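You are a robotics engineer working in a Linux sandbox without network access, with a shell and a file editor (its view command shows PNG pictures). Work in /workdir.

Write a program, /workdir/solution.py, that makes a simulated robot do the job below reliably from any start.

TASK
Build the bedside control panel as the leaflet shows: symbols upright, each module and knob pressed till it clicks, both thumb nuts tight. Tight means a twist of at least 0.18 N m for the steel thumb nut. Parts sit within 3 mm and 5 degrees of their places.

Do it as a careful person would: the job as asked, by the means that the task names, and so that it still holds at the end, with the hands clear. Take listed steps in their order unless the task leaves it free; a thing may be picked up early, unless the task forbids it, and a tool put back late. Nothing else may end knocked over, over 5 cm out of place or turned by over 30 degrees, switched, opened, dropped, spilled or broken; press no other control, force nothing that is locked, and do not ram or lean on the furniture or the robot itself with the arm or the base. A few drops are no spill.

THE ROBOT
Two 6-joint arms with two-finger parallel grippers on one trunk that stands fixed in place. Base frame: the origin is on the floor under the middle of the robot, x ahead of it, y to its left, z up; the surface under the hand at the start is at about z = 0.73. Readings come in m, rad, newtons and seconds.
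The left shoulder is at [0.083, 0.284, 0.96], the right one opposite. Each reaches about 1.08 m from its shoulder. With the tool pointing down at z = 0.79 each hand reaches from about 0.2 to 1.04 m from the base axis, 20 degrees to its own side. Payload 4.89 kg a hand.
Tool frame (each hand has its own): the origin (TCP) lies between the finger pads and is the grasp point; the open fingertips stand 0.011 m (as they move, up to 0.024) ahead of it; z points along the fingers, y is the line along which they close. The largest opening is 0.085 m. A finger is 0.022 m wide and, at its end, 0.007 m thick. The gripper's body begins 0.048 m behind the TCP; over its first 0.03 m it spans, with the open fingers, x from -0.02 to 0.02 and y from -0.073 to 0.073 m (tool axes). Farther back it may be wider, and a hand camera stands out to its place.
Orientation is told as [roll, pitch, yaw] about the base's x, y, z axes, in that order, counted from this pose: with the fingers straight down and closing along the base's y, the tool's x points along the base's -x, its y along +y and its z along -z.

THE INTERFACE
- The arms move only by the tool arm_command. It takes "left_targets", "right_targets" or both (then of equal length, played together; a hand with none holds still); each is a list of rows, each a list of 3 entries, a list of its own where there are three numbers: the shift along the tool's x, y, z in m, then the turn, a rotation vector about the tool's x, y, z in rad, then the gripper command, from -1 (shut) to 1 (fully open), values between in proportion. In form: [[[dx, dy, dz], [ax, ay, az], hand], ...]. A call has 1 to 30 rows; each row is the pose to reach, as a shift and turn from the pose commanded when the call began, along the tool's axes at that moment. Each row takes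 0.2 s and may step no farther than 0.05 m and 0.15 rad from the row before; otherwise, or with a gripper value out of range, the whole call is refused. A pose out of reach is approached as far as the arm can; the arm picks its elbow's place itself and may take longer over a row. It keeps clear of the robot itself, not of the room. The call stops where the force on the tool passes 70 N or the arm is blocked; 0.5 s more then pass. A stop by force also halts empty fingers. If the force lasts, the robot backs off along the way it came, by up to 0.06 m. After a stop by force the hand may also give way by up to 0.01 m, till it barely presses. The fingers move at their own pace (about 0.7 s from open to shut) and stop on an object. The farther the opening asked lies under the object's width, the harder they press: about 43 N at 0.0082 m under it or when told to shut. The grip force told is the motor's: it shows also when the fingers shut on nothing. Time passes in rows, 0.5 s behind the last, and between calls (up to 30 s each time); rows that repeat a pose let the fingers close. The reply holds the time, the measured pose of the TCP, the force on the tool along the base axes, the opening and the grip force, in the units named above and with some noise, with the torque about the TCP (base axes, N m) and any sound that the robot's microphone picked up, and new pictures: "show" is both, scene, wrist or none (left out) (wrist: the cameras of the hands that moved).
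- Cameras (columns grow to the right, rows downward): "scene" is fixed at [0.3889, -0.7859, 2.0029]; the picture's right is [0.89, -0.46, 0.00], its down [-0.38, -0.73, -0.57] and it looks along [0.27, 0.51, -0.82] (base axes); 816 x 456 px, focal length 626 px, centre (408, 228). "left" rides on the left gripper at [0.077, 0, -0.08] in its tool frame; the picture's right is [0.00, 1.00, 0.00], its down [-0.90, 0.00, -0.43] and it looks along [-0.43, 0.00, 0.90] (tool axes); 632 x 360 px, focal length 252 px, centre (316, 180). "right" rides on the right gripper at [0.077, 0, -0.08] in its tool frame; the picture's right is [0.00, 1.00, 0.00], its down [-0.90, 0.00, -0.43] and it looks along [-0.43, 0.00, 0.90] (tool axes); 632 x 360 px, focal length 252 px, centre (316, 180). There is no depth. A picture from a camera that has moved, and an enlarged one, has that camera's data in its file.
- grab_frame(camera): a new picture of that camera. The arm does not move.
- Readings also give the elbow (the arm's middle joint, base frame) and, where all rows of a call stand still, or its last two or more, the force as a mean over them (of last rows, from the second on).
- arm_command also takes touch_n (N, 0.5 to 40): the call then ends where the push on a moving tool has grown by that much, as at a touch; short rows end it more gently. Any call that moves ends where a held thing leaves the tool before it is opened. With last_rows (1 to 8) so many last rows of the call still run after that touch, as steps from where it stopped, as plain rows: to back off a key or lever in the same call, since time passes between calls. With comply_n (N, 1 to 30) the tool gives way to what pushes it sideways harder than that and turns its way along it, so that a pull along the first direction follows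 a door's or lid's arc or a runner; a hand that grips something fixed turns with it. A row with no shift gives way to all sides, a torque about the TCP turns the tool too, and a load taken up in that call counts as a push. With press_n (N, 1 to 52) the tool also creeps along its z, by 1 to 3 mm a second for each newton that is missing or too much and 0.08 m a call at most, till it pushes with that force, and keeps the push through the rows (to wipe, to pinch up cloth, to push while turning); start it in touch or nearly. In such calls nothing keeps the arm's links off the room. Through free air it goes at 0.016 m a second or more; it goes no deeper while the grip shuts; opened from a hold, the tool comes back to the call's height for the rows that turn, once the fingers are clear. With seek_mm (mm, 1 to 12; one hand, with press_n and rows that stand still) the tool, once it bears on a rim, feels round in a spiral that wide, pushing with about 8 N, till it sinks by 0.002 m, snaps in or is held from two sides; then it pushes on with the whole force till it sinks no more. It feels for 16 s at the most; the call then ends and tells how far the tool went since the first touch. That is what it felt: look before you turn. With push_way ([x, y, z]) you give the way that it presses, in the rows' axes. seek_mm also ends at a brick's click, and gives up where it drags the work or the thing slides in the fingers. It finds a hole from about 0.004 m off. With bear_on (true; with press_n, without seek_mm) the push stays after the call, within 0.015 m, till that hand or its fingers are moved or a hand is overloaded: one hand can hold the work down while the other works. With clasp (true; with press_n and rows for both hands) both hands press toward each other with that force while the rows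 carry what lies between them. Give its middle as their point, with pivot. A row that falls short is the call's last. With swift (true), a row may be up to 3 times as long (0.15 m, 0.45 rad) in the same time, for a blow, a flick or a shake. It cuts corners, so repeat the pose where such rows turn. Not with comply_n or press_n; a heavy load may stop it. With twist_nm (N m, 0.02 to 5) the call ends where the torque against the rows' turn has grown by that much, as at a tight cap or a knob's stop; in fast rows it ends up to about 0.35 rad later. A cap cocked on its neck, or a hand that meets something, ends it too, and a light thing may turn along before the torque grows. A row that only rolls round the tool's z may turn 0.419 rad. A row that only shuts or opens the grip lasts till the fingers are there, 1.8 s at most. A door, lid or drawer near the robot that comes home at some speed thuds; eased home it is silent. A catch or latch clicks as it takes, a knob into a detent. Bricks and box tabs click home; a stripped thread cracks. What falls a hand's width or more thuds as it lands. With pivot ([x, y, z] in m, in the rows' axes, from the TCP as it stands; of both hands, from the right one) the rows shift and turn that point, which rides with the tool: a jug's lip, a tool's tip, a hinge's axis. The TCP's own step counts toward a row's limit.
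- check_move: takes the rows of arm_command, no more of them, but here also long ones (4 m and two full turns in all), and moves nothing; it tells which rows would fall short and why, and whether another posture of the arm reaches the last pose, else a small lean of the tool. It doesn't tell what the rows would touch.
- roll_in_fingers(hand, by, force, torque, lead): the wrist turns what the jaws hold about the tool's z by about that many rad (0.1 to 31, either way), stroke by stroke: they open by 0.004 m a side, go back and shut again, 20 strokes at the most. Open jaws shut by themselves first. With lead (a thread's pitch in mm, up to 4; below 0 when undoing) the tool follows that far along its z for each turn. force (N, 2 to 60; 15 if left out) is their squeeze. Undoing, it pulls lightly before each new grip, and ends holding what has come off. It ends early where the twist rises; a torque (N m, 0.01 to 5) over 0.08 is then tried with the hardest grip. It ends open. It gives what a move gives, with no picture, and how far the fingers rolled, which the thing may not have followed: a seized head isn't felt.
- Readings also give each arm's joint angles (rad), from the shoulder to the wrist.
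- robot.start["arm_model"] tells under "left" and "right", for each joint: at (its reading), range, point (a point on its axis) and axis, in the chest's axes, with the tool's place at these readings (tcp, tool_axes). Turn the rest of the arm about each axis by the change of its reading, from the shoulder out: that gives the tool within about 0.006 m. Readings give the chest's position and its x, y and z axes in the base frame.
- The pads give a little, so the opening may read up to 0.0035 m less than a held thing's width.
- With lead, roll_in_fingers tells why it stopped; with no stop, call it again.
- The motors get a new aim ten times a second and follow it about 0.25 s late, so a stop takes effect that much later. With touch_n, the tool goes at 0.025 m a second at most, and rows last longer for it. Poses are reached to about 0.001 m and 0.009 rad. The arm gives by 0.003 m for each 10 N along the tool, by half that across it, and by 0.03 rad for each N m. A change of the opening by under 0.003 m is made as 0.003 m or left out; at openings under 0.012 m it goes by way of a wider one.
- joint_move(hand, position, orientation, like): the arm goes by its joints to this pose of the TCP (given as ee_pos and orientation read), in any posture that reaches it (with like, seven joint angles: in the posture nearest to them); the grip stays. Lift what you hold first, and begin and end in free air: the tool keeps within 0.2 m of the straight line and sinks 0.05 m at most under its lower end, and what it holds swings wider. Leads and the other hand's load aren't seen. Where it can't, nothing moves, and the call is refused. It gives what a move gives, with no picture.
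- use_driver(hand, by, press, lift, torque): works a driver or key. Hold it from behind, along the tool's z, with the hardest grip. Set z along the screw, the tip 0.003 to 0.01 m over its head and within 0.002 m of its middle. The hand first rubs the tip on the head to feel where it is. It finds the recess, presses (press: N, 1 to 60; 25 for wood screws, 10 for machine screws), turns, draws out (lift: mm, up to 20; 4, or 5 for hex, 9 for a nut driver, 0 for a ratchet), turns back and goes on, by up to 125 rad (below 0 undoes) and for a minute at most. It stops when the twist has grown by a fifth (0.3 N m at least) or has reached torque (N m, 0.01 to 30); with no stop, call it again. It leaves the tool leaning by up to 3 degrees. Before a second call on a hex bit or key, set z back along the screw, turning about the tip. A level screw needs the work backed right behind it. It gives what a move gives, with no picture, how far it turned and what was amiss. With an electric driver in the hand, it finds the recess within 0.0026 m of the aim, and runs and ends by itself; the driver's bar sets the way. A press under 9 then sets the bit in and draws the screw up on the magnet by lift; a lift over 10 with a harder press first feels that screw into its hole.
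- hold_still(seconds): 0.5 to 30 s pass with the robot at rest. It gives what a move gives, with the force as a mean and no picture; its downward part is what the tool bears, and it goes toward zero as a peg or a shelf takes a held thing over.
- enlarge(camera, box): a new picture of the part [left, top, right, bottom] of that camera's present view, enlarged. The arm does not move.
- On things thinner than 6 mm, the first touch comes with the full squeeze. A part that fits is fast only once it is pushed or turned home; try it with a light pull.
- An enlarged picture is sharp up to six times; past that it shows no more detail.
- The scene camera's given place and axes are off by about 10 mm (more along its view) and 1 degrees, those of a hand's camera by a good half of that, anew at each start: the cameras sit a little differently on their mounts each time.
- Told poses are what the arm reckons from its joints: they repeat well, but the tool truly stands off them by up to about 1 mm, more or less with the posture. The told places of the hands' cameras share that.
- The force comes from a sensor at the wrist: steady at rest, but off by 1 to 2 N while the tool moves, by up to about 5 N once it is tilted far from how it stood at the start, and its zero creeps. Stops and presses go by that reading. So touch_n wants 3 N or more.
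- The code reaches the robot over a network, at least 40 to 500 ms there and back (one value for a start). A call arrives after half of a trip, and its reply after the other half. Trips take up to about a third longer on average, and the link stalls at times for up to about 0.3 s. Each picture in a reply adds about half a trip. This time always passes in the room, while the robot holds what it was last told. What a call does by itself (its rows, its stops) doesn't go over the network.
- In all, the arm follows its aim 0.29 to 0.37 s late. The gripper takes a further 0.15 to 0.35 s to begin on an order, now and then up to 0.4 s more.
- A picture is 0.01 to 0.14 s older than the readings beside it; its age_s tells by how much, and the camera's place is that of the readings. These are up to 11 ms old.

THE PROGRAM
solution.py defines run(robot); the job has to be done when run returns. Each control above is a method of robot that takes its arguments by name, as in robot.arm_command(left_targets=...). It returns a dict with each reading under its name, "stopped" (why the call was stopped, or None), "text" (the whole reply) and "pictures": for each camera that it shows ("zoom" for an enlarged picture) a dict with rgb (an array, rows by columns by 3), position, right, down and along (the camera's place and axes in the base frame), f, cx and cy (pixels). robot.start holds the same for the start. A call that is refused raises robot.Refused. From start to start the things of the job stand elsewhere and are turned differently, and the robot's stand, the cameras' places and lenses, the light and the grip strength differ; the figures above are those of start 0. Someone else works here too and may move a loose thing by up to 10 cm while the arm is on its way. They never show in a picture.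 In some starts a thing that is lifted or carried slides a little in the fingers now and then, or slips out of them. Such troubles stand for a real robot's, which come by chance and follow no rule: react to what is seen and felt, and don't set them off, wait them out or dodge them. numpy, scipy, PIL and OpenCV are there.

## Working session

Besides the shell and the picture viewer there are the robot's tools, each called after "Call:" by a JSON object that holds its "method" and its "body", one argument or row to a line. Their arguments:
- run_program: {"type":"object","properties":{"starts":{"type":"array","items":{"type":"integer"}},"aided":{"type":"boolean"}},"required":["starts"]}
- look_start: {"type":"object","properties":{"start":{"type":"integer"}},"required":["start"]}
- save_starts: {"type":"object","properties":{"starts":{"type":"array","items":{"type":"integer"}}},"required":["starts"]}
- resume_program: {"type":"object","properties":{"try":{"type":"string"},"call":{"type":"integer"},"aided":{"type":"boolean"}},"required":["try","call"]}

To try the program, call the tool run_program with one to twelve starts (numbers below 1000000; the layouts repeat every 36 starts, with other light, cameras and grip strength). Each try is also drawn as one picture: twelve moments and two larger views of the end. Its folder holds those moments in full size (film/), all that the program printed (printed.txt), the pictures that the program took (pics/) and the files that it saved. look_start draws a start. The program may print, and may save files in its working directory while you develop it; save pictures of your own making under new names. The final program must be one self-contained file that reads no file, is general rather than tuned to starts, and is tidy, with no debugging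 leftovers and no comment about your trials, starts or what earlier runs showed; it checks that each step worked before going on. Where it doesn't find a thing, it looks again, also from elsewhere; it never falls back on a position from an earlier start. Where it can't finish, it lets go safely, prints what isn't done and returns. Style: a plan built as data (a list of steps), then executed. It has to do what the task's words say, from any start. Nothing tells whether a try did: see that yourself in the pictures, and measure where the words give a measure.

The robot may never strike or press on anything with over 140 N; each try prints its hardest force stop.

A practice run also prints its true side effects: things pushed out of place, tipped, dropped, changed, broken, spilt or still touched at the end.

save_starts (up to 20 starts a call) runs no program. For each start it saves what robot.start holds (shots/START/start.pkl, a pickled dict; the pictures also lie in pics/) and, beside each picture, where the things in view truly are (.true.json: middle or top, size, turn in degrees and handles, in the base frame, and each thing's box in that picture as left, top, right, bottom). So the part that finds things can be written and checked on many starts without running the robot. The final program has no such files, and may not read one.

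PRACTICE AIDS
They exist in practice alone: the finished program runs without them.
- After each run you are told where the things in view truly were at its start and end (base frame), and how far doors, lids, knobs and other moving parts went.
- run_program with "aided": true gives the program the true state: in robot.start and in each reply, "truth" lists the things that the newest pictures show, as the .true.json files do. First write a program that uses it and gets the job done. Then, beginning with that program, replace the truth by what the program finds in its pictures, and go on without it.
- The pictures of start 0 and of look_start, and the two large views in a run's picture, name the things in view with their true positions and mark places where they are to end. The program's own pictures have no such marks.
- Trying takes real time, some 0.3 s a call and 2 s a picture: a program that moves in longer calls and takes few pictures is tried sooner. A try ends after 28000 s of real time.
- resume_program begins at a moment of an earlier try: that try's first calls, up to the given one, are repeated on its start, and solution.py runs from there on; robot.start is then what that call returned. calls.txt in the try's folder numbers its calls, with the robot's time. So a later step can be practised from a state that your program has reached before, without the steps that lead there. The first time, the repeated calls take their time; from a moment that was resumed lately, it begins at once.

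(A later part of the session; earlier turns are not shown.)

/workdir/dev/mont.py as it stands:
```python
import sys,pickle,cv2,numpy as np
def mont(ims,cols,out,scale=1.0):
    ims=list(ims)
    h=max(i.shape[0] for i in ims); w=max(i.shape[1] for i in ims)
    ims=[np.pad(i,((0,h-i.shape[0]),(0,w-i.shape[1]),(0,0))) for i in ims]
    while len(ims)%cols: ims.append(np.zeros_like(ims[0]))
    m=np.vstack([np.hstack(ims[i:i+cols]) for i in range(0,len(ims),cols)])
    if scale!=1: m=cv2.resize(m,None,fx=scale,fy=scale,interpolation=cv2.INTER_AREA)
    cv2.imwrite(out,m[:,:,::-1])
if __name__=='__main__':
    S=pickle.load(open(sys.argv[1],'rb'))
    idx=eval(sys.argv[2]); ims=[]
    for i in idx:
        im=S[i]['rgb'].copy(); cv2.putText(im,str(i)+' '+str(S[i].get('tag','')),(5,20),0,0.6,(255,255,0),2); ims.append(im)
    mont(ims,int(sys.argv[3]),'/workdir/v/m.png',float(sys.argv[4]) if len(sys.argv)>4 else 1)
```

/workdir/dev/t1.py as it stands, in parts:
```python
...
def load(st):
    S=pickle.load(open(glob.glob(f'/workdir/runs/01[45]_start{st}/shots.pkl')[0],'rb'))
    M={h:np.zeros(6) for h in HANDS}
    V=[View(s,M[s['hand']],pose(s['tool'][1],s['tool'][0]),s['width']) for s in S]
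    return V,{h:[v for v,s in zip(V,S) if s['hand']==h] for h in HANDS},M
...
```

Call:
{"method": "run_program", "body": {
  "starts": [158,162,163,164,165,167,168,169,171,172]
}}

```text
start 158: the program ran to its end; ended at 1267 s after 575 calls; force stops 0; side effects: none; picture: runs/033_start158/film.png
truly, at the start (base frame, m): bedside panel base middle [0.534, -0.025, 0.752], turned 173.0 degrees; face plate middle [0.577, -0.404, 0.743], turned -115.0 degrees; reading lamp switch middle [0.704, 0.192, 0.741], turned -37.0 degrees; ceiling light switch middle [0.611, 0.14, 0.741], turned 119.0 degrees; master switch middle [0.74, 0.112, 0.741], turned -135.0 degrees; night light switch middle [0.534, 0.168, 0.741], turned 81.0 degrees; privacy switch middle [0.607, -0.201, 0.741], turned -127.0 degrees; maid call switch middle [0.425, 0.17, 0.741], turned -4.0 degrees; ceiling light switch middle [0.483, 0.109, 0.741], turned 164.0 degrees; reading lamp switch middle [0.458, 0.392, 0.741], turned 175.0 degrees; thermostat module middle [0.351, 0.202, 0.748], turned -54.0 degrees; thermostat knob middle [0.417, -0.149, 0.738], turned 68.0 degrees; socket module middle [0.734, 0.374, 0.744], turned 53.0 degrees; charger module middle [0.629, 0.263, 0.744], turned -58.0 degrees; fan speed module middle [0.758, 0.019, 0.748], turned 114.0 degrees; fan speed knob middle [0.72, -0.135, 0.738], turned -159.0 degrees
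truly, at the end (base frame, m): bedside panel base middle [0.533, -0.025, 0.752], turned 174.0 degrees; face plate middle [0.534, -0.024, 0.769], turned 174.0 degrees; reading lamp switch middle [0.449, 0.018, 0.756], turned 173.0 degrees; ceiling light switch middle [0.601, 0.001, 0.756], turned 174.0 degrees; master switch middle [0.575, 0.004, 0.756], turned 174.0 degrees; night light switch middle [0.55, 0.007, 0.756], turned 173.0 degrees; privacy switch middle [0.525, 0.01, 0.756], turned 173.0 degrees; maid call switch middle [0.499, 0.013, 0.756], turned 174.0 degrees; ceiling light switch middle [0.474, 0.016, 0.756], turned 174.0 degrees; reading lamp switch middle [0.626, -0.001, 0.756], turned 174.0 degrees; thermostat module middle [0.606, -0.068, 0.761], turned 174.0 degrees; thermostat knob middle [0.606, -0.068, 0.779], turned 60.0 degrees; socket module middle [0.555, -0.062, 0.756], turned 173.0 degrees; charger module middle [0.504, -0.056, 0.756], turned 174.0 degrees; fan speed module middle [0.454, -0.051, 0.76], turned 174.0 degrees; fan speed knob middle [0.454, -0.051, 0.778], turned -166.0 degrees
Trying again: the fingers missed the socket module.
Trying again: the fan speed module is no longer where it was.
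The panel is built.

start 162: the program ran to its end; ended at 1243 s after 594 calls; force stops 0; side effects: none; picture: runs/033_start162/film.png
truly, at the start (base frame, m): bedside panel base middle [0.563, -0.084, 0.752], turned -90.0 degrees; face plate middle [0.697, -0.465, 0.743], turned 157.0 degrees; reading lamp switch middle [0.437, 0.255, 0.741], turned -66.0 degrees; ceiling light switch middle [0.371, 0.087, 0.741], turned 172.0 degrees; master switch middle [0.63, 0.406, 0.741], turned 16.0 degrees; night light switch middle [0.501, 0.291, 0.741], turned -12.0 degrees; privacy switch middle [0.734, 0.157, 0.741], turned 33.0 degrees; maid call switch middle [0.515, 0.199, 0.741], turned -110.0 degrees; ceiling light switch middle [0.432, 0.049, 0.741], turned 25.0 degrees; reading lamp switch middle [0.499, 0.098, 0.741], turned -56.0 degrees; thermostat module middle [0.711, 0.35, 0.748], turned -114.0 degrees; thermostat knob middle [0.709, -0.019, 0.738], turned -125.0 degrees; socket module middle [0.788, 0.24, 0.744], turned 38.0 degrees; charger module middle [0.658, 0.156, 0.744], turned 100.0 degrees; fan speed module middle [0.71, 0.084, 0.748], turned 14.0 degrees; fan speed knob middle [0.56, -0.277, 0.738], turned -17.0 degrees
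truly, at the end (base frame, m): bedside panel base middle [0.562, -0.084, 0.752], turned -90.0 degrees; face plate middle [0.562, -0.085, 0.769], turned 89.0 degrees; reading lamp switch middle [0.529, 0.005, 0.756], turned -90.0 degrees; ceiling light switch middle [0.529, -0.02, 0.756], turned -90.0 degrees; master switch middle [0.529, -0.046, 0.756], turned -91.0 degrees; night light switch middle [0.529, -0.071, 0.756], turned -90.0 degrees; privacy switch middle [0.528, -0.097, 0.756], turned -90.0 degrees; maid call switch middle [0.528, -0.122, 0.756], turned -90.0 degrees; ceiling light switch middle [0.528, -0.148, 0.756], turned -91.0 degrees; reading lamp switch middle [0.528, -0.173, 0.756], turned -90.0 degrees; thermostat module middle [0.597, -0.008, 0.76], turned -91.0 degrees; thermostat knob middle [0.597, -0.008, 0.778], turned -156.0 degrees; socket module middle [0.597, -0.059, 0.756], turned 89.0 degrees; charger module middle [0.596, -0.11, 0.756], turned -91.0 degrees; fan speed module middle [0.596, -0.161, 0.76], turned -90.0 degrees; fan speed knob middle [0.596, -0.161, 0.778], turned 49.0 degrees
Trying again: something is in the way under the ceiling light switch.
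Trying again: the privacy switch is no longer where it was.
The panel is built.

start 163: the program ran to its end; ended at 1257 s after 598 calls; force stops 0; side effects: none; picture: runs/033_start163/film.png
truly, at the start (base frame, m): bedside panel base middle [0.785, -0.06, 0.752], turned -89.0 degrees; face plate middle [0.665, -0.437, 0.743], turned -171.0 degrees; reading lamp switch middle [0.949, 0.201, 0.741], turned -83.0 degrees; ceiling light switch middle [0.886, 0.314, 0.741], turned -103.0 degrees; master switch middle [0.82, 0.271, 0.741], turned 32.0 degrees; night light switch middle [1.027, 0.255, 0.741], turned 168.0 degrees; privacy switch middle [0.703, 0.188, 0.741], turned 147.0 degrees; maid call switch middle [0.856, 0.156, 0.741], turned 171.0 degrees; ceiling light switch middle [0.71, 0.26, 0.741], turned -5.0 degrees; reading lamp switch middle [0.742, 0.395, 0.741], turned 9.0 degrees; thermostat module middle [0.652, 0.309, 0.748], turned -5.0 degrees; thermostat knob middle [0.902, -0.128, 0.738], turned 22.0 degrees; socket module middle [0.649, 0.054, 0.744], turned -51.0 degrees; charger module middle [0.547, 0.116, 0.744], turned 64.0 degrees; fan speed module middle [0.969, -0.044, 0.748], turned 99.0 degrees; fan speed knob middle [0.904, -0.075, 0.738], turned -104.0 degrees
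truly, at the end (base frame, m): bedside panel base middle [0.785, -0.06, 0.752], turned -89.0 degrees; face plate middle [0.785, -0.06, 0.769], turned -89.0 degrees; reading lamp switch middle [0.753, -0.15, 0.756], turned -89.0 degrees; ceiling light switch middle [0.75, 0.003, 0.756], turned -89.0 degrees; master switch middle [0.751, -0.022, 0.756], turned -89.0 degrees; night light switch middle [0.751, -0.048, 0.756], turned -89.0 degrees; privacy switch middle [0.751, -0.073, 0.756], turned -89.0 degrees; maid call switch middle [0.752, -0.099, 0.756], turned -89.0 degrees; ceiling light switch middle [0.752, -0.124, 0.756], turned -89.0 degrees; reading lamp switch middle [0.75, 0.029, 0.756], turned -89.0 degrees; thermostat module middle [0.818, 0.017, 0.76], turned -89.0 degrees; thermostat knob middle [0.818, 0.017, 0.778], turned -47.0 degrees; socket module middle [0.819, -0.034, 0.756], turned -89.0 degrees; charger module middle [0.82, -0.085, 0.756], turned -89.0 degrees; fan speed module middle [0.82, -0.136, 0.76], turned -88.0 degrees; fan speed knob middle [0.82, -0.136, 0.778], turned -111.0 degrees
Trying again: the fingers missed the ceiling light switch.
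The panel is built.

start 164: the program ran to its end; ended at 1038 s after 416 calls; force stops 0; side effects: pressed on wallx- with the arm or base; picture: runs/033_start164/film.png
truly, at the start (base frame, m): bedside panel base middle [0.682, -0.068, 0.752], turned -90.0 degrees; face plate middle [0.903, -0.459, 0.743], turned -54.0 degrees; reading lamp switch middle [0.707, 0.186, 0.741], turned 92.0 degrees; ceiling light switch middle [0.476, 0.272, 0.741], turned 162.0 degrees; master switch middle [0.95, 0.269, 0.741], turned 91.0 degrees; night light switch middle [0.614, 0.104, 0.741], turned 90.0 degrees; privacy switch middle [0.854, -0.045, 0.741], turned -166.0 degrees; maid call switch middle [0.689, 0.323, 0.741], turned -113.0 degrees; ceiling light switch middle [0.599, 0.229, 0.741], turned -55.0 degrees; reading lamp switch middle [0.844, 0.247, 0.741], turned 8.0 degrees; thermostat module middle [0.603, 0.161, 0.748], turned 83.0 degrees; thermostat knob middle [0.524, -0.043, 0.738], turned -143.0 degrees; socket module middle [0.521, 0.062, 0.744], turned 100.0 degrees; charger module middle [0.768, 0.407, 0.744], turned -121.0 degrees; fan speed module middle [0.778, 0.31, 0.748], turned -92.0 degrees; fan speed knob middle [0.665, -0.319, 0.738], turned 60.0 degrees
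truly, at the end (base frame, m): bedside panel base middle [0.682, -0.068, 0.752], turned -90.0 degrees; face plate middle [0.903, -0.459, 0.743], turned -54.0 degrees; reading lamp switch middle [0.648, 0.022, 0.756], turned -90.0 degrees; ceiling light switch middle [0.648, -0.004, 0.756], turned -90.0 degrees; master switch middle [0.648, -0.029, 0.756], turned -90.0 degrees; night light switch middle [0.648, -0.055, 0.756], turned -90.0 degrees; privacy switch middle [0.648, -0.08, 0.756], turned -90.0 degrees; maid call switch middle [0.689, 0.323, 0.741], turned -113.0 degrees; ceiling light switch middle [0.599, 0.229, 0.741], turned -55.0 degrees; reading lamp switch middle [0.844, 0.247, 0.741], turned 8.0 degrees; thermostat module middle [0.716, 0.009, 0.76], turned -90.0 degrees; thermostat knob middle [0.524, -0.043, 0.738], turned -143.0 degrees; socket module middle [0.716, -0.042, 0.756], turned 90.0 degrees; charger module middle [0.716, -0.093, 0.756], turned -90.0 degrees; fan speed module middle [0.716, -0.144, 0.761], turned -90.0 degrees; fan speed knob middle [0.665, -0.319, 0.738], turned 60.0 degrees
Trying again: the privacy switch is no longer where it was.
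Trying again: the left arm was stopped (stopped in row 2 (left hand): the arm was blocked (forearm on something outside); the commanded pose is now the measured one).
Trying again: the left arm was stopped (stopped in row 2 (left hand): the arm was blocked (forearm on something outside); the commanded pose is now the measured one).
Trying again: the left arm was stopped (stopped in row 2 (left hand): the arm was blocked (forearm on something outside); the commanded pose is now the measured one).
Trying again: the left arm was stopped (stopped in row 2 (left hand): the arm was blocked (forearm on something outside); the commanded pose is now the measured one).
Trying again: the left arm was stopped (stopped in row 2 (left hand): the arm was blocked (forearm on something outside); the commanded pose is now the measured one).
Trying again: the left arm was stopped (stopped in row 2 (left hand): the arm was blocked (forearm on something outside); the commanded pose is now the measured one).
Trying again: the left arm was stopped (stopped in row 2 (left hand): the arm was blocked (forearm on something outside); the commanded pose is now the measured one).
Trying again: the fingers met something at the maid call switch.
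Trying again: the left arm was stopped (stopped in row 2 (left hand): the arm was blocked (forearm on something outside); the commanded pose is now the measured one).
Trying again: the fingers met something at the maid call switch.
Trying again: the fingers met something at the maid call switch.
Trying again: the fingers met something at the maid call switch.
Stopped: the fingers met something at the maid call switch.
Not done: maid call switch, ceiling light switch, reading lamp switch, face plate, steel thumb nut, steel thumb nut, thermostat knob, fan speed knob.

start 165: the program ran to its end; ended at 850 s after 295 calls; force stops 0; side effects: none; picture: runs/033_start165/film.png
truly, at the start (base frame, m): bedside panel base middle [0.534, -0.058, 0.752], turned 6.0 degrees; face plate middle [0.664, -0.469, 0.743], turned -29.0 degrees; reading lamp switch middle [0.442, 0.072, 0.741], turned -77.0 degrees; ceiling light switch middle [0.52, 0.224, 0.741], turned 81.0 degrees; master switch middle [0.818, 0.244, 0.741], turned -129.0 degrees; night light switch middle [0.703, 0.082, 0.741], turned 96.0 degrees; privacy switch middle [0.764, -0.104, 0.741], turned -147.0 degrees; maid call switch middle [0.409, 0.124, 0.741], turned -87.0 degrees; ceiling light switch middle [0.416, 0.261, 0.741], turned -65.0 degrees; reading lamp switch middle [0.71, 0.326, 0.741], turned 34.0 degrees; thermostat module middle [0.523, 0.129, 0.748], turned 48.0 degrees; thermostat knob middle [0.59, -0.237, 0.738], turned -149.0 degrees; socket module middle [0.676, 0.195, 0.744], turned -94.0 degrees; charger module middle [0.621, 0.274, 0.744], turned -22.0 degrees; fan speed module middle [0.749, -0.005, 0.748], turned 102.0 degrees; fan speed knob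 middle [0.742, -0.172, 0.738], turned 2.0 degrees
truly, at the end (base frame, m): bedside panel base middle [0.534, -0.058, 0.752], turned 5.0 degrees; face plate middle [0.664, -0.469, 0.743], turned -29.0 degrees; reading lamp switch middle [0.442, 0.072, 0.741], turned -77.0 degrees; ceiling light switch middle [0.474, -0.098, 0.756], turned 5.0 degrees; master switch middle [0.818, 0.244, 0.741], turned -129.0 degrees; night light switch middle [0.703, 0.082, 0.741], turned 96.0 degrees; privacy switch middle [0.764, -0.104, 0.741], turned -147.0 degrees; maid call switch middle [0.409, 0.124, 0.741], turned -87.0 degrees; ceiling light switch middle [0.416, 0.261, 0.741], turned -65.0 degrees; reading lamp switch middle [0.449, -0.1, 0.756], turned 6.0 degrees; thermostat module middle [0.455, -0.031, 0.761], turned 5.0 degrees; thermostat knob middle [0.59, -0.237, 0.738], turned -149.0 degrees; socket module middle [0.505, -0.026, 0.756], turned -175.0 degrees; charger module middle [0.556, -0.021, 0.756], turned 5.0 degrees; fan speed module middle [0.607, -0.016, 0.76], turned 5.0 degrees; fan speed knob middle [0.742, -0.172, 0.738], turned 2.0 degrees
Trying again: the socket module slipped out of the fingers.
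Trying again: the left arm was stopped (stopped in row 20 (left hand): the arm was blocked (forearm on something outside); the commanded pose is now the measured one).
Trying again: the left arm was stopped (stopped in row 4 (left hand): the arm was blocked (forearm on something outside); the commanded pose is now the measured one).
Trying again: the left arm was stopped (stopped in row 5 (left hand): the arm was blocked (forearm on something outside); the commanded pose is now the measured one).
Trying again: the left arm was stopped (stopped in row 8 (left hand): the arm was blocked (forearm on something outside); the commanded pose is now the measured one).
Trying again: the left arm was stopped (stopped in row 8 (left hand): the arm was blocked (forearm on something outside); the commanded pose is now the measured one).
Trying again: the left arm was stopped (stopped in row 6 (left hand): the arm was blocked (forearm on something outside); the commanded pose is now the measured one).
Trying again: the left arm was stopped (stopped in row 6 (left hand): the arm was blocked (forearm on something outside); the commanded pose is now the measured one).
Trying again: the left arm was stopped (stopped in row 6 (left hand): the arm was blocked (forearm on something outside); the commanded pose is now the measured one).
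Trying again: the left arm was stopped (stopped in row 6 (left hand): the arm was blocked (forearm on something outside); the commanded pose is now the measured one).
Trying again: the left arm was stopped (stopped in row 6 (left hand): the arm was blocked (forearm on something outside); the commanded pose is now the measured one).
Trying again: the left arm was stopped (stopped in row 6 (left hand): the arm was blocked (forearm on something outside); the commanded pose is now the measured one).
Trying again: the left arm was stopped (stopped in row 9 (left hand): the arm was blocked (forearm on something outside); the commanded pose is now the measured one).
Stopped: the left arm was stopped (stopped in row 9 (left hand): the arm was blocked (forearm on something outside); the commanded pose is now the measured one).
Not done: master switch, night light switch, privacy switch, maid call switch, ceiling light switch, reading lamp switch, face plate, steel thumb nut, steel thumb nut, thermostat knob, fan speed knob.

start 167: the program ran to its end; ended at 1336 s after 547 calls; force stops 0; side effects: none; picture: runs/033_start167/film.png
truly, at the start (base frame, m): bedside panel base middle [0.679, 0.017, 0.752], turned 96.0 degrees; face plate middle [0.669, -0.391, 0.743], turned 19.0 degrees; reading lamp switch middle [0.653, 0.396, 0.741], turned 116.0 degrees; ceiling light switch middle [0.59, 0.246, 0.741], turned -171.0 degrees; master switch middle [0.715, 0.243, 0.741], turned -179.0 degrees; night light switch middle [0.505, 0.424, 0.741], turned 164.0 degrees; privacy switch middle [0.851, 0.111, 0.741], turned 51.0 degrees; maid call switch middle [0.462, 0.253, 0.741], turned 87.0 degrees; ceiling light switch middle [0.794, 0.2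, 0.741], turned 105.0 degrees; reading lamp switch middle [0.651, 0.205, 0.741], turned -168.0 degrees; thermostat module middle [0.942, 0.29, 0.748], turned -98.0 degrees; thermostat knob middle [0.485, -0.146, 0.738], turned 74.0 degrees; socket module middle [0.885, 0.421, 0.744], turned 56.0 degrees; charger module middle [0.753, 0.361, 0.744], turned 38.0 degrees; fan speed module middle [0.843, -0.058, 0.748], turned 139.0 degrees; fan speed knob middle [0.519, 0.035, 0.738], turned -30.0 degrees
truly, at the end (base frame, m): bedside panel base middle [0.679, 0.016, 0.752], turned 96.0 degrees; face plate middle [0.679, 0.016, 0.769], turned 95.0 degrees; reading lamp switch middle [0.704, 0.109, 0.756], turned 95.0 degrees; ceiling light switch middle [0.706, 0.083, 0.756], turned 95.0 degrees; master switch middle [0.716, -0.018, 0.756], turned 96.0 degrees; night light switch middle [0.714, 0.007, 0.756], turned 96.0 degrees; privacy switch middle [0.711, 0.032, 0.756], turned 96.0 degrees; maid call switch middle [0.709, 0.058, 0.756], turned 96.0 degrees; ceiling light switch middle [0.719, -0.044, 0.756], turned 96.0 degrees; reading lamp switch middle [0.721, -0.069, 0.756], turned 96.0 degrees; thermostat module middle [0.653, -0.063, 0.76], turned 96.0 degrees; thermostat knob middle [0.653, -0.063, 0.778], turned -42.0 degrees; socket module middle [0.647, -0.012, 0.756], turned 96.0 degrees; charger module middle [0.642, 0.038, 0.756], turned 96.0 degrees; fan speed module middle [0.637, 0.089, 0.761], turned 96.0 degrees; fan speed knob middle [0.637, 0.089, 0.779], turned -22.0 degrees
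Trying again: the face plate did not go down.
The panel is built.

start 168: the program ran to its end; ended at 1234 s after 596 calls; force stops 0; side effects: none; picture: runs/033_start168/film.png
truly, at the start (base frame, m): bedside panel base middle [0.782, -0.068, 0.752], turned -90.0 degrees; face plate middle [0.828, -0.43, 0.743], turned -74.0 degrees; reading lamp switch middle [0.667, 0.141, 0.741], turned 80.0 degrees; ceiling light switch middle [0.721, 0.432, 0.741], turned -162.0 degrees; master switch middle [0.593, 0.196, 0.741], turned 37.0 degrees; night light switch middle [0.755, 0.134, 0.741], turned -16.0 degrees; privacy switch middle [0.599, -0.022, 0.741], turned 84.0 degrees; maid call switch middle [0.858, 0.358, 0.741], turned 176.0 degrees; ceiling light switch middle [0.603, 0.048, 0.741], turned 17.0 degrees; reading lamp switch middle [0.942, 0.432, 0.741], turned -102.0 degrees; thermostat module middle [0.946, 0.267, 0.748], turned -106.0 degrees; thermostat knob middle [0.937, -0.119, 0.738], turned 80.0 degrees; socket module middle [0.79, 0.209, 0.744], turned 131.0 degrees; charger module middle [0.698, 0.34, 0.744], turned 56.0 degrees; fan speed module middle [0.906, 0.068, 0.748], turned -151.0 degrees; fan speed knob middle [0.608, -0.176, 0.738], turned -94.0 degrees
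truly, at the end (base frame, m): bedside panel base middle [0.782, -0.068, 0.752], turned -90.0 degrees; face plate middle [0.782, -0.067, 0.769], turned -90.0 degrees; reading lamp switch middle [0.748, 0.021, 0.756], turned -90.0 degrees; ceiling light switch middle [0.748, -0.132, 0.756], turned -90.0 degrees; master switch middle [0.748, -0.03, 0.756], turned -90.0 degrees; night light switch middle [0.748, -0.055, 0.756], turned -90.0 degrees; privacy switch middle [0.748, -0.081, 0.756], turned -90.0 degrees; maid call switch middle [0.748, -0.106, 0.756], turned -90.0 degrees; ceiling light switch middle [0.748, -0.004, 0.756], turned -90.0 degrees; reading lamp switch middle [0.748, -0.157, 0.756], turned -90.0 degrees; thermostat module middle [0.816, 0.009, 0.761], turned -90.0 degrees; thermostat knob middle [0.816, 0.009, 0.779], turned 80.0 degrees; socket module middle [0.816, -0.042, 0.756], turned 90.0 degrees; charger module middle [0.816, -0.093, 0.756], turned -90.0 degrees; fan speed module middle [0.816, -0.144, 0.761], turned -90.0 degrees; fan speed knob middle [0.816, -0.144, 0.779], turned -34.0 degrees
Trying again: the master switch is no longer where it was.
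The panel is built.

start 169: the program ran to its end; ended at 1350 s after 628 calls; force stops 0; side effects: none; picture: runs/033_start169/film.png
truly, at the start (base frame, m): bedside panel base middle [0.682, -0.068, 0.752], turned -90.0 degrees; face plate middle [0.721, -0.471, 0.743], turned -148.0 degrees; reading lamp switch middle [0.626, 0.108, 0.741], turned 96.0 degrees; ceiling light switch middle [0.79, 0.18, 0.741], turned 158.0 degrees; master switch middle [0.756, 0.111, 0.741], turned -76.0 degrees; night light switch middle [0.716, 0.21, 0.741], turned 43.0 degrees; privacy switch middle [0.964, 0.227, 0.741], turned -132.0 degrees; maid call switch middle [0.474, 0.056, 0.741], turned 105.0 degrees; ceiling light switch middle [0.637, 0.301, 0.741], turned 92.0 degrees; reading lamp switch middle [0.98, 0.316, 0.741], turned -14.0 degrees; thermostat module middle [0.765, 0.44, 0.748], turned 150.0 degrees; thermostat knob middle [0.659, -0.279, 0.738], turned -176.0 degrees; socket module middle [0.565, 0.323, 0.744], turned -7.0 degrees; charger module middle [0.857, 0.009, 0.744], turned 72.0 degrees; fan speed module middle [0.812, -0.087, 0.748], turned -176.0 degrees; fan speed knob middle [0.797, -0.144, 0.738], turned 170.0 degrees
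truly, at the end (base frame, m): bedside panel base middle [0.682, -0.068, 0.752], turned -90.0 degrees; face plate middle [0.681, -0.067, 0.769], turned -90.0 degrees; reading lamp switch middle [0.648, 0.022, 0.756], turned -90.0 degrees; ceiling light switch middle [0.648, -0.004, 0.756], turned -90.0 degrees; master switch middle [0.648, -0.029, 0.756], turned -90.0 degrees; night light switch middle [0.648, -0.055, 0.756], turned -90.0 degrees; privacy switch middle [0.648, -0.08, 0.756], turned -90.0 degrees; maid call switch middle [0.648, -0.106, 0.756], turned -90.0 degrees; ceiling light switch middle [0.648, -0.131, 0.756], turned -90.0 degrees; reading lamp switch middle [0.648, -0.157, 0.756], turned -90.0 degrees; thermostat module middle [0.716, 0.009, 0.76], turned -90.0 degrees; thermostat knob middle [0.716, 0.009, 0.778], turned 94.0 degrees; socket module middle [0.716, -0.042, 0.756], turned -90.0 degrees; charger module middle [0.716, -0.093, 0.756], turned -90.0 degrees; fan speed module middle [0.716, -0.144, 0.76], turned -90.0 degrees; fan speed knob middle [0.716, -0.144, 0.778], turned 167.0 degrees
Trying again: the left arm was stopped (stopped in row 9 (left hand): the arm was blocked; the commanded pose is now the measured one).
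Trying again: the left arm was stopped (stopped in row 2 (left hand): the arm was blocked; the commanded pose is now the measured one).
Trying again: the thermostat module slipped out of the fingers.
Trying again: the ceiling light switch slipped out of the fingers.
The panel is built.

start 171: the program ran to its end; ended at 1255 s after 603 calls; force stops 0; side effects: none; picture: runs/033_start171/film.png
truly, at the start (base frame, m): bedside panel base middle [0.605, -0.061, 0.752], turned 87.0 degrees; face plate middle [0.772, -0.436, 0.743], turned -165.0 degrees; reading lamp switch middle [0.768, 0.241, 0.741], turned 167.0 degrees; ceiling light switch middle [0.623, 0.401, 0.741], turned 20.0 degrees; master switch middle [0.89, 0.087, 0.741], turned 165.0 degrees; night light switch middle [0.907, 0.197, 0.741], turned 38.0 degrees; privacy switch middle [0.793, 0.108, 0.741], turned -104.0 degrees; maid call switch middle [0.643, 0.156, 0.741], turned 30.0 degrees; ceiling light switch middle [1.079, 0.369, 0.741], turned 31.0 degrees; reading lamp switch middle [0.957, -0.001, 0.741], turned 80.0 degrees; thermostat module middle [0.881, 0.302, 0.748], turned -44.0 degrees; thermostat knob middle [0.788, 0.032, 0.738], turned -40.0 degrees; socket module middle [0.606, 0.316, 0.744], turned 115.0 degrees; charger module middle [0.828, 0.408, 0.744], turned 53.0 degrees; fan speed module middle [0.763, -0.187, 0.748], turned 161.0 degrees; fan speed knob middle [0.863, -0.294, 0.738], turned -111.0 degrees
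truly, at the end (base frame, m): bedside panel base middle [0.604, -0.061, 0.752], turned 87.0 degrees; face plate middle [0.604, -0.062, 0.769], turned -92.0 degrees; reading lamp switch middle [0.642, 0.026, 0.756], turned 87.0 degrees; ceiling light switch middle [0.636, -0.127, 0.756], turned 87.0 degrees; master switch middle [0.637, -0.101, 0.756], turned 88.0 degrees; night light switch middle [0.638, -0.076, 0.756], turned 88.0 degrees; privacy switch middle [0.639, -0.05, 0.756], turned 87.0 degrees; maid call switch middle [0.64, -0.025, 0.756], turned 87.0 degrees; ceiling light switch middle [0.641, 0.001, 0.756], turned 87.0 degrees; reading lamp switch middle [0.634, -0.152, 0.756], turned 88.0 degrees; thermostat module middle [0.567, -0.136, 0.761], turned 88.0 degrees; thermostat knob middle [0.567, -0.137, 0.779], turned -31.0 degrees; socket module middle [0.569, -0.085, 0.756], turned 88.0 degrees; charger module middle [0.571, -0.034, 0.756], turned 87.0 degrees; fan speed module middle [0.574, 0.016, 0.761], turned 87.0 degrees; fan speed knob middle [0.574, 0.016, 0.779], turned -147.0 degrees
Trying again: the privacy switch slipped out of the fingers.
The panel is built.

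start 172: the program ran to its end; ended at 1507 s after 622 calls; force stops 0; side effects: none; picture: runs/033_start172/film.png
truly, at the start (base frame, m): bedside panel base middle [0.745, -0.089, 0.752], turned 94.0 degrees; face plate middle [0.619, -0.463, 0.743], turned -141.0 degrees; reading lamp switch middle [0.522, 0.21, 0.741], turned 27.0 degrees; ceiling light switch middle [0.679, 0.176, 0.741], turned 139.0 degrees; master switch middle [0.713, 0.369, 0.741], turned 148.0 degrees; night light switch middle [0.698, 0.258, 0.741], turned 178.0 degrees; privacy switch middle [0.847, 0.202, 0.741], turned -59.0 degrees; maid call switch middle [0.856, 0.105, 0.741], turned 32.0 degrees; ceiling light switch middle [0.602, 0.116, 0.741], turned -57.0 degrees; reading lamp switch middle [0.804, 0.375, 0.741], turned -87.0 degrees; thermostat module middle [0.842, 0.28, 0.748], turned 94.0 degrees; thermostat knob middle [0.881, -0.088, 0.738], turned -154.0 degrees; socket module middle [0.77, 0.248, 0.744], turned -55.0 degrees; charger module middle [0.947, 0.393, 0.744], turned 34.0 degrees; fan speed module middle [0.882, 0.024, 0.748], turned -61.0 degrees; fan speed knob middle [0.622, -0.164, 0.738], turned 142.0 degrees
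truly, at the end (base frame, m): bedside panel base middle [0.744, -0.089, 0.752], turned 94.0 degrees; face plate middle [0.744, -0.089, 0.769], turned -86.0 degrees; reading lamp switch middle [0.772, 0.003, 0.756], turned 93.0 degrees; ceiling light switch middle [0.774, -0.023, 0.756], turned 94.0 degrees; master switch middle [0.781, -0.125, 0.756], turned 94.0 degrees; night light switch middle [0.779, -0.099, 0.756], turned 94.0 degrees; privacy switch middle [0.777, -0.074, 0.756], turned 94.0 degrees; maid call switch middle [0.776, -0.048, 0.756], turned 94.0 degrees; ceiling light switch middle [0.782, -0.15, 0.756], turned 94.0 degrees; reading lamp switch middle [0.784, -0.175, 0.756], turned 94.0 degrees; thermostat module middle [0.715, -0.167, 0.761], turned 94.0 degrees; thermostat knob middle [0.715, -0.167, 0.779], turned -171.0 degrees; socket module middle [0.712, -0.116, 0.756], turned -86.0 degrees; charger module middle [0.709, -0.065, 0.756], turned 94.0 degrees; fan speed module middle [0.705, -0.015, 0.76], turned 94.0 degrees; fan speed knob middle [0.705, -0.015, 0.778], turned 120.0 degrees
Trying again: the fan speed module is no longer where it was.
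Trying again: the fan speed module slipped out of the fingers.
Trying again: the fan speed module slipped out of the fingers.
Trying again: the privacy switch slipped out of the fingers.
The panel is built.
```

View /workdir/runs/033_start164/film.png

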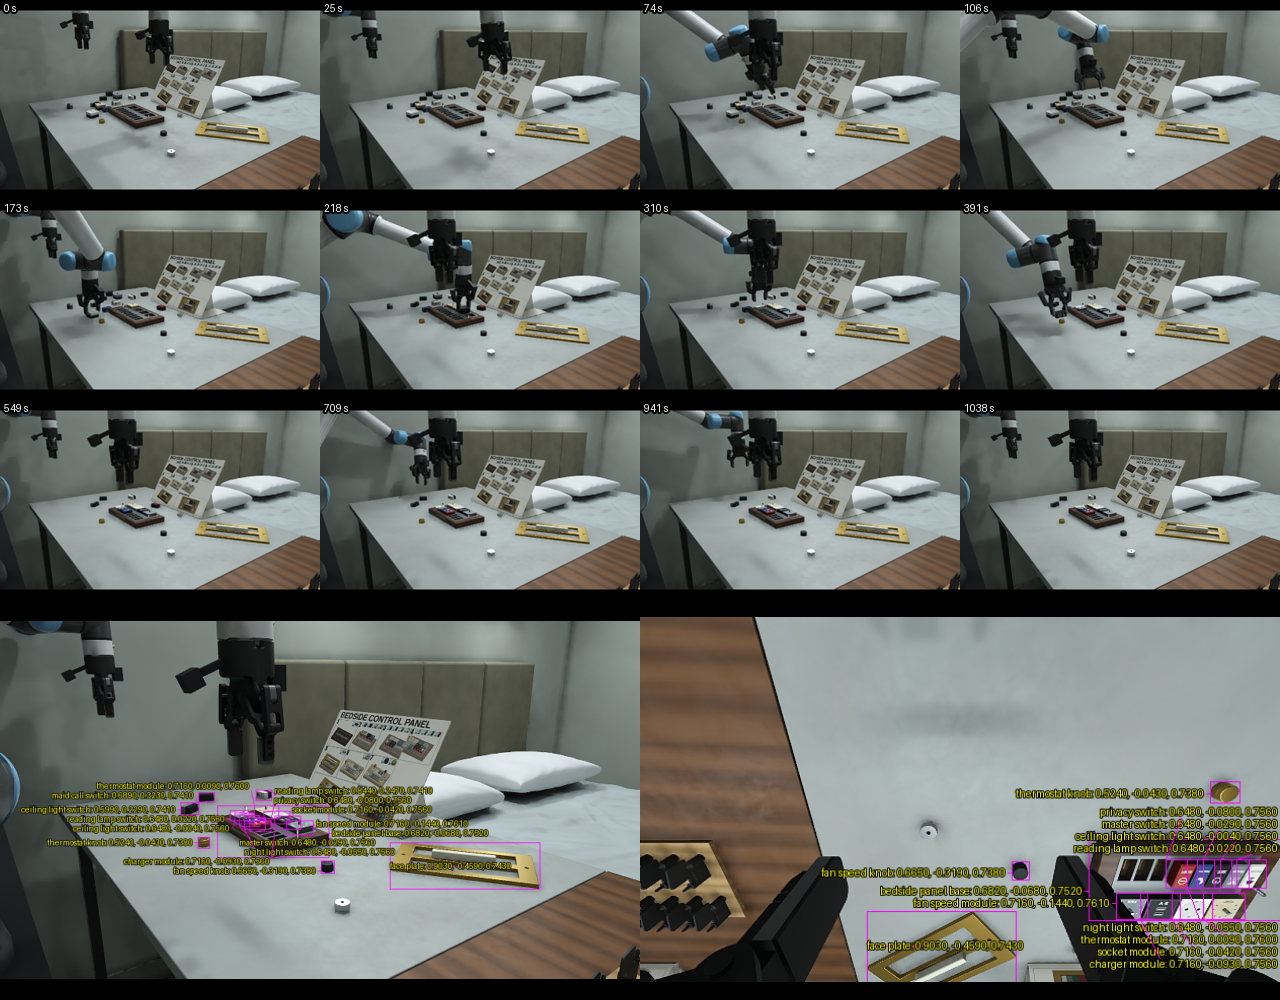

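```bash
cd /workdir; for s in 164 165 169; do echo == $s; grep -B6 -A3 -m2 'arm was blocked' runs/033_start$s/log.txt | cut -c1-220 | head -30; done; python dev/au.py '033*' | cut -c1-420
```

```text
== 164
[302 661]     lower from [ -0.1  -0.3 -20.5] short 3.3 off [0.2 0.4] 0.1 deg
[303 664]     l {'press_n': 26} [0.648, -0.079, 0.7812] F [-6.4, 4.6, 25.2] Tz 0.11 w 0.0444  snap 
[304 666]     l {} [0.648, -0.0791, 0.7812] F [-0.2, 0.8, 0.3] Tz 0.01 w 0.0525   
[307 668]    sits SWITCH sup 0.97 d [-0.  -0.7 -3.1] w [ 0.3  0.1 -0.1] (0.6482 -0.0806 0.7572)
[307 668] STEP snap_in maid call switch cpu 68 mem 253
[309 677]     l {} [0.6893, 0.3263, 0.8224] F [0.2, -0.4, -1.2] Tz -0.03 w 0.0551   ['the left forearm leant on something, up to 55 N', 'hardest press of base, trunk or arm so far: 55 N']
[310 679]     l {} [0.6893, 0.3147, 0.8218] F [0.0, -0.6, -1.2] Tz -0.01 w 0.0551 stopped in row 2 (left hand): the arm was blocked (forearm on something outside); the commanded pose is now the measured one  ['the left f
[310 679] TROUBLE the left arm was stopped (stopped in row 2 (left hand): the arm was blocked (forearm on something outside); the commanded pose is now the measured one) (0.6893 0.3147 0.8218) 
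[311 681]     l {} [0.6859, 0.3026, 0.9405] F [-0.2, 0.4, 0.1] Tz 0.01 w 0.0853   ['hardest press of base, trunk or arm so far: 78 N']
[313 685]     l {} [0.6572, 0.3177, 0.9381] F [-0.5, 0.3, 0.6] Tz 0.0 w 0.0853   ['hardest press of base, trunk or arm so far: 78 N']
[315 690]     l {} [0.689, 0.3268, 0.94] F [-0.8, 0.4, 0.1] Tz 0.01 w 0.0853   ['hardest press of base, trunk or arm so far: 78 N']
== 165
[199 524]     l {'touch_n': 4} [0.4738, -0.0982, 0.7811] F [1.2, -0.4, 0.8] Tz 0.03 w 0.0443 stopped in row 11 (left hand): the force on the tool changed by as much as was asked; the commanded pose now lies on the row's 
[199 524]     lower from [ -0.2   0.5 -20.1] short 2.9 off [0.5 0.5] 0.2 deg
[200 528]     l {'press_n': 26} [0.474, -0.0987, 0.7796] F [-4.7, 5.5, 25.6] Tz 0.04 w 0.0443  snap 
[201 530]     l {} [0.4739, -0.0986, 0.7795] F [0.9, -0.2, 0.6] Tz 0.03 w 0.0525   
[204 533]    sits SWITCH sup 0.80 d [-0.6 -0.  -3.5] w [ 0.  -0.2 -0.2] (0.4733 -0.0981 0.7559)
[204 533] STEP snap_in master switch cpu 145 mem 233
[205 538]     l {} [0.8113, 0.2362, 0.8254] F [0.3, 3.7, -0.1] Tz 0.23 w 0.0525 stopped in row 20 (left hand): the arm was blocked (forearm on something outside); the commanded pose is now the measured one  ['the left fo
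[205 538] TROUBLE the left arm was stopped (stopped in row 20 (left hand): the arm was blocked (forearm on something outside); the commanded pose is now the measured one) (0.8113 0.2362 0.8254) 
[206 541]     l {} [0.8046, 0.2272, 0.9386] F [0.3, -1.0, -0.4] Tz 0.0 w 0.0853   ['the left forearm leant on something, up to 23 N']
[211 551] stock 11 cpu 156
[211 551]       night light switch (0.7035 0.0809 0.7395) up[1 0 0] sup 0.91 [5.9, 8.2]
== 169
[58 102]       maid call switch (0.4738 0.0557 0.7400) up[1 0 0] sup 0.81 [5.6, 12.3]
[58 102]       master switch (0.7567 0.1118 0.7393) up[-1  0  0] sup 0.87 [5.2, 8.6]
[58 102]       fan speed module (0.8120 -0.0871 0.7426) up[0 0 1] sup 0.78 [-2.4, 10.5]
[58 102]       ceiling light switch (0.7905 0.1801 0.7395) up[1 0 0] sup 0.85 [2.9, 6.5]
[58 102] STEP bring_near None cpu 35 mem 235
[58 102] STEP snap_in thermostat module cpu 35 mem 235
[60 128]     l {} [0.7418, 0.4383, 0.8306] F [-0.2, 0.5, -0.2] Tz 0.0 w 0.0543 stopped in row 9 (left hand): the arm was blocked; the commanded pose is now the measured one  ['the left forearm leant on something, up to 3
[60 128] TROUBLE the left arm was stopped (stopped in row 9 (left hand): the arm was blocked; the commanded pose is now the measured one) (0.7418 0.4383 0.8306) 
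[67 142] stock 17 cpu 52
[67 142]       thermostat module (0.7642 0.4399 0.7429) up[0 0 1] sup 0.81 [-2.2, 8.1]
[67 142]       ceiling light switch (0.6366 0.3010 0.7397) up[1 0 0] sup 0.80 [4.2, 7.7]
033_start158 no click: [] nuts: ['| | 0.2 0.27 0.28 0.34 0.38 0.43 0.44', '| 0.24 0.24 0.31 0.33 0.42 0.46'] []
      82 the fingers missed the socket module; 138 the fan speed module is no longer where it was
033_start162 no click: [] nuts: ['| 0.18 0.26 0.32 0.32 0.38 0.43 0.49', '| 0.22 0.22 0.33 0.33 0.37 0.45 0.45'] []
      174 something is in the way under the ceiling light switch; 289 the privacy switch is no longer where it was
033_start163 no click: [] nuts: ['| 0.24 0.32 0.38 0.4 0.42 0.39 0.35 0.31 0.3 0.25 0.21 0.19', '| 0.22 0.29 0.33 0.36 0.44 0.38 0.36 0.29 0.28 0.24 0.21 0.19'] []
      170 the fingers missed the ceiling light switch
033_start164 no click: [('maid call switch', 307)] nuts: [] []
      249 the privacy switch is no longer where it was; 310 the left arm was stopped; 319 the left arm was stopped; 328 the left arm was stopped; 337 the left arm was stopped
033_start165 no click: [('master switch', 204)] nuts: [] []
      81 the socket module slipped out of the fingers; 205 the left arm was stopped; 213 the left arm was stopped; 221 the left arm was stopped; 229 the left arm was stopped
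033_start167 no click: [] nuts: ['| 0.23 0.25 0.32 0.38 0.43 0.39 0.35 0.34 0.3 0.26 0.22 0.19', '| 0.23 0.25 0.28 0.32 0.37 0.4 0.39 0.35 0.33 0.31 0.27 0.22'] []
      351 the face plate did not go down 
033_start168 no click: [] nuts: ['| 0.2 0.28 0.35 0.33 0.42 0.47', '| 0.21 0.26 0.37 0.41 0.42'] []
      204 the master switch is no longer where it was
033_start169 no click: [] nuts: ['| 0.18 0.17 0.24 0.29 0.31 0.39 0.35', '| 0.15 0.21 0.22 0.33 0.36 0.37'] []
      60 the left arm was stopped; 73 the left arm was stopped; 93 the thermostat module slipped out of the fingers; 236 the ceiling light switch slipped out of the fingers
033_start171 no click: [] nuts: ['| 0.23 0.25 0.28 0.36 0.36 0.35 0.28 0.27 0.23 0.2 0.18 0.15', '| 0.2 0.27 0.27 0.31 0.35 0.31 0.3 0.28 0.26 0.22 0.18 0.13'] []
      268 the privacy switch slipped out of the fingers
033_start172 no click: [] nuts: ['| 0.2 0.22 0.32 0.33 0.34 0.46 0.56', '| 0.2 0.22 0.27 0.32 0.43 0.46'] []
      107 the fan speed module is no longer where it was; 142 the fan speed module slipped out of the fingers; 154 the fan speed module slipped out of the fingers; 323 the privacy switch slipped out of the fingers
```

```bash
cd /workdir; sed -n 305,312p runs/033_start164/calls.txt | cut -c1-300; cat dev/wall.py | head -40; cat dev/kin.py | head -60; grep -h 'leant on' runs/0*/log.txt | cut -c1-60 | wc -l; grep -l 'leant on' runs/0*/log.txt; python - <<'E'
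import pickle
s=pickle.load(open('/workdir/shots/5/start.pkl','rb')); print(s['arm_model']['left'])
E
```

```text
305 666.8 s arm_command
306 668.0 s arm_command
307 668.2 s enlarge
308 674.6 s arm_command
309 676.8 s arm_command
310 678.7 s arm_command
311 680.8 s arm_command
312 681.0 s grab_frame
from fit0 import *
from mont import mont
S=pickle.load(open(f'/workdir/runs/014_start0/shots.pkl','rb'))
L=[s for s in S if s['hand']=='left']
ims=[]
for s in (L[0],L[3],L[4]):
    v=View(s); im=(255*(v.rgb/255.)**.7).astype(np.uint8)
    for y,c in ((0.6,(255,0,0)),(0.7,(0,255,0)),(0.8,(0,0,255))):
        for x in np.arange(0,1.5,.1):
            u=v.proj(np.array([x,y,0.]),np.zeros(6)); cv2.circle(im,(int(u[0]),int(u[1])),2,c,-1)
    ims.append(im)
# leaflet plane from feature matches
sift=cv2.SIFT_create(contrastThreshold=0.02)
for st in (0,1,5,26):
    S=pickle.load(open(f'/workdir/runs/014_start{st}/shots.pkl','rb'))
    R=[View(s) for s in S if s['hand']=='right']; a,b=R[3],R[4]
    ka,da=sift.detectAndCompute(a.rgb,None); kb,db=sift.detectAndCompute(b.rgb,None); X=[]
    for m,n in cv2.BFMatcher().knnMatch(da,db,2):
        if m.distance<.8*n.distance:
            r1=a.A@np.r_[(np.array(ka[m.queryIdx].pt)+.5-a.c)/a.f,1]; r2=b.A@np.r_[(np.array(kb[m.trainIdx].pt)+.5-b.c)/b.f,1]
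            t,res,_,_=np.linalg.lstsq(np.c_[r1,-r2],b.p-a.p,rcond=None)
            if res[0]<4e-6: X.append(a.p+t[0]*r1)
    X=np.array(X); X=X[(X[:,2]>.76)&(X[:,0]>.95)&(X[:,0]<1.3)]; print(st,len(X),np.round(X[np.argsort(X[:,2])][::max(1,len(X)//5)],3).tolist())
ims.append(R[4].rgb)
mont(ims,2,'/workdir/v/m.png')
UPPER,FORE,OFFSET,LINK,TOOL=0.425,0.392,0.1333,0.1,0.242
def ik(h,p,R):
    s=1 if h=='right' else -1
    b=np.array([0.06,-0.42*s,0.96]); t=R[:,2]
    W=np.array(p)-TOOL*t-b; r=math.hypot(W[0],W[1])
    if r<OFFSET+0.05: return None
    phi=math.atan2(W[1],W[0])-s*math.asin(OFFSET/r)
    e=np.array([math.cos(phi),math.sin(phi),0]); n=np.array([-e[1],e[0],0])
    c5=s*(t@n)
    if abs(c5)>0.98: return None
    q5=math.acos(c5); u=np.cross(t,n)/math.sin(q5)
    a=(W-LINK*u)@e; z=(W-LINK*u)[2]; d=math.hypot(a,z)
    c3=(d*d-UPPER**2-FORE**2)/(2*UPPER*FORE)
    if abs(c3)>1: return None
    q3=math.acos(c3); q1=math.atan2(a,z)-math.atan2(FORE*math.sin(q3),UPPER+FORE*c3)
    q4=q1+q3-math.atan2(-u[2],u@e)
    q6=s*math.atan2(np.cross(-u,R[:,0])@t,-u@R[:,0])
    return np.array([s*phi,q1,0,q3,q4,q5,q6]),d
53
runs/033_start164/log.txt
runs/033_start165/log.txt
runs/033_start169/log.txt
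{'at': [-0.12671, 0.26634, 0.0, 1.61443, 1.88199, 1.57097, -0.12601], 'range': [[-2.96706, 2.96706], [-1.65806, 1.95477], [0.0, 0.0], [0.03491, 2.86234], [-1.15192, 4.76475], [-2.96706, 2.96706], [-3.05433, 3.05433]], 'point': [[0.06, 0.42, 0.0], [0.0774, 0.2831, 0.0], [0.0774, 0.2831, 0.0], [0.1718, 0.4272, 0.41], [0.5422, 0.4743, 0.2905], [0.5582, 0.3484, 0.2905], [0.6575, 0.361, 0.1906]], 'axis': [[0.0, 0.0, -1.0], [-0.1263, 0.992, 0.0], [0.0, 0.0, 0.0], [-0.1263, 0.992, 0.0], [0.1263, -0.992, 0.0], [0.992, 0.1263, 0.0013], [-0.0013, -0.0004, 1.0]], 'slides': [False, False, False, False, False, False, False], 'tcp': [0.6577, 0.3611, 0.0486], 'tool_axes': [[-1.0, -0.0007, -0.0013], [-0.0007, 1.0, 0.0004], [0.0013, 0.0004, -1.0]]}
```

```bash
cd /workdir; ls runs/033_start164/film | head -20; ls runs/033_start164 | grep -v '^f0\|^s0'
```

```text
00_0s.png
01_25s.png
02_74s.png
03_106s.png
04_173s.png
05_218s.png
06_310s.png
07_391s.png
08_549s.png
09_709s.png
10_941s.png
11_1038s.png
calls.txt
film
film.png
log.txt
pics
printed.txt
solution.py
```

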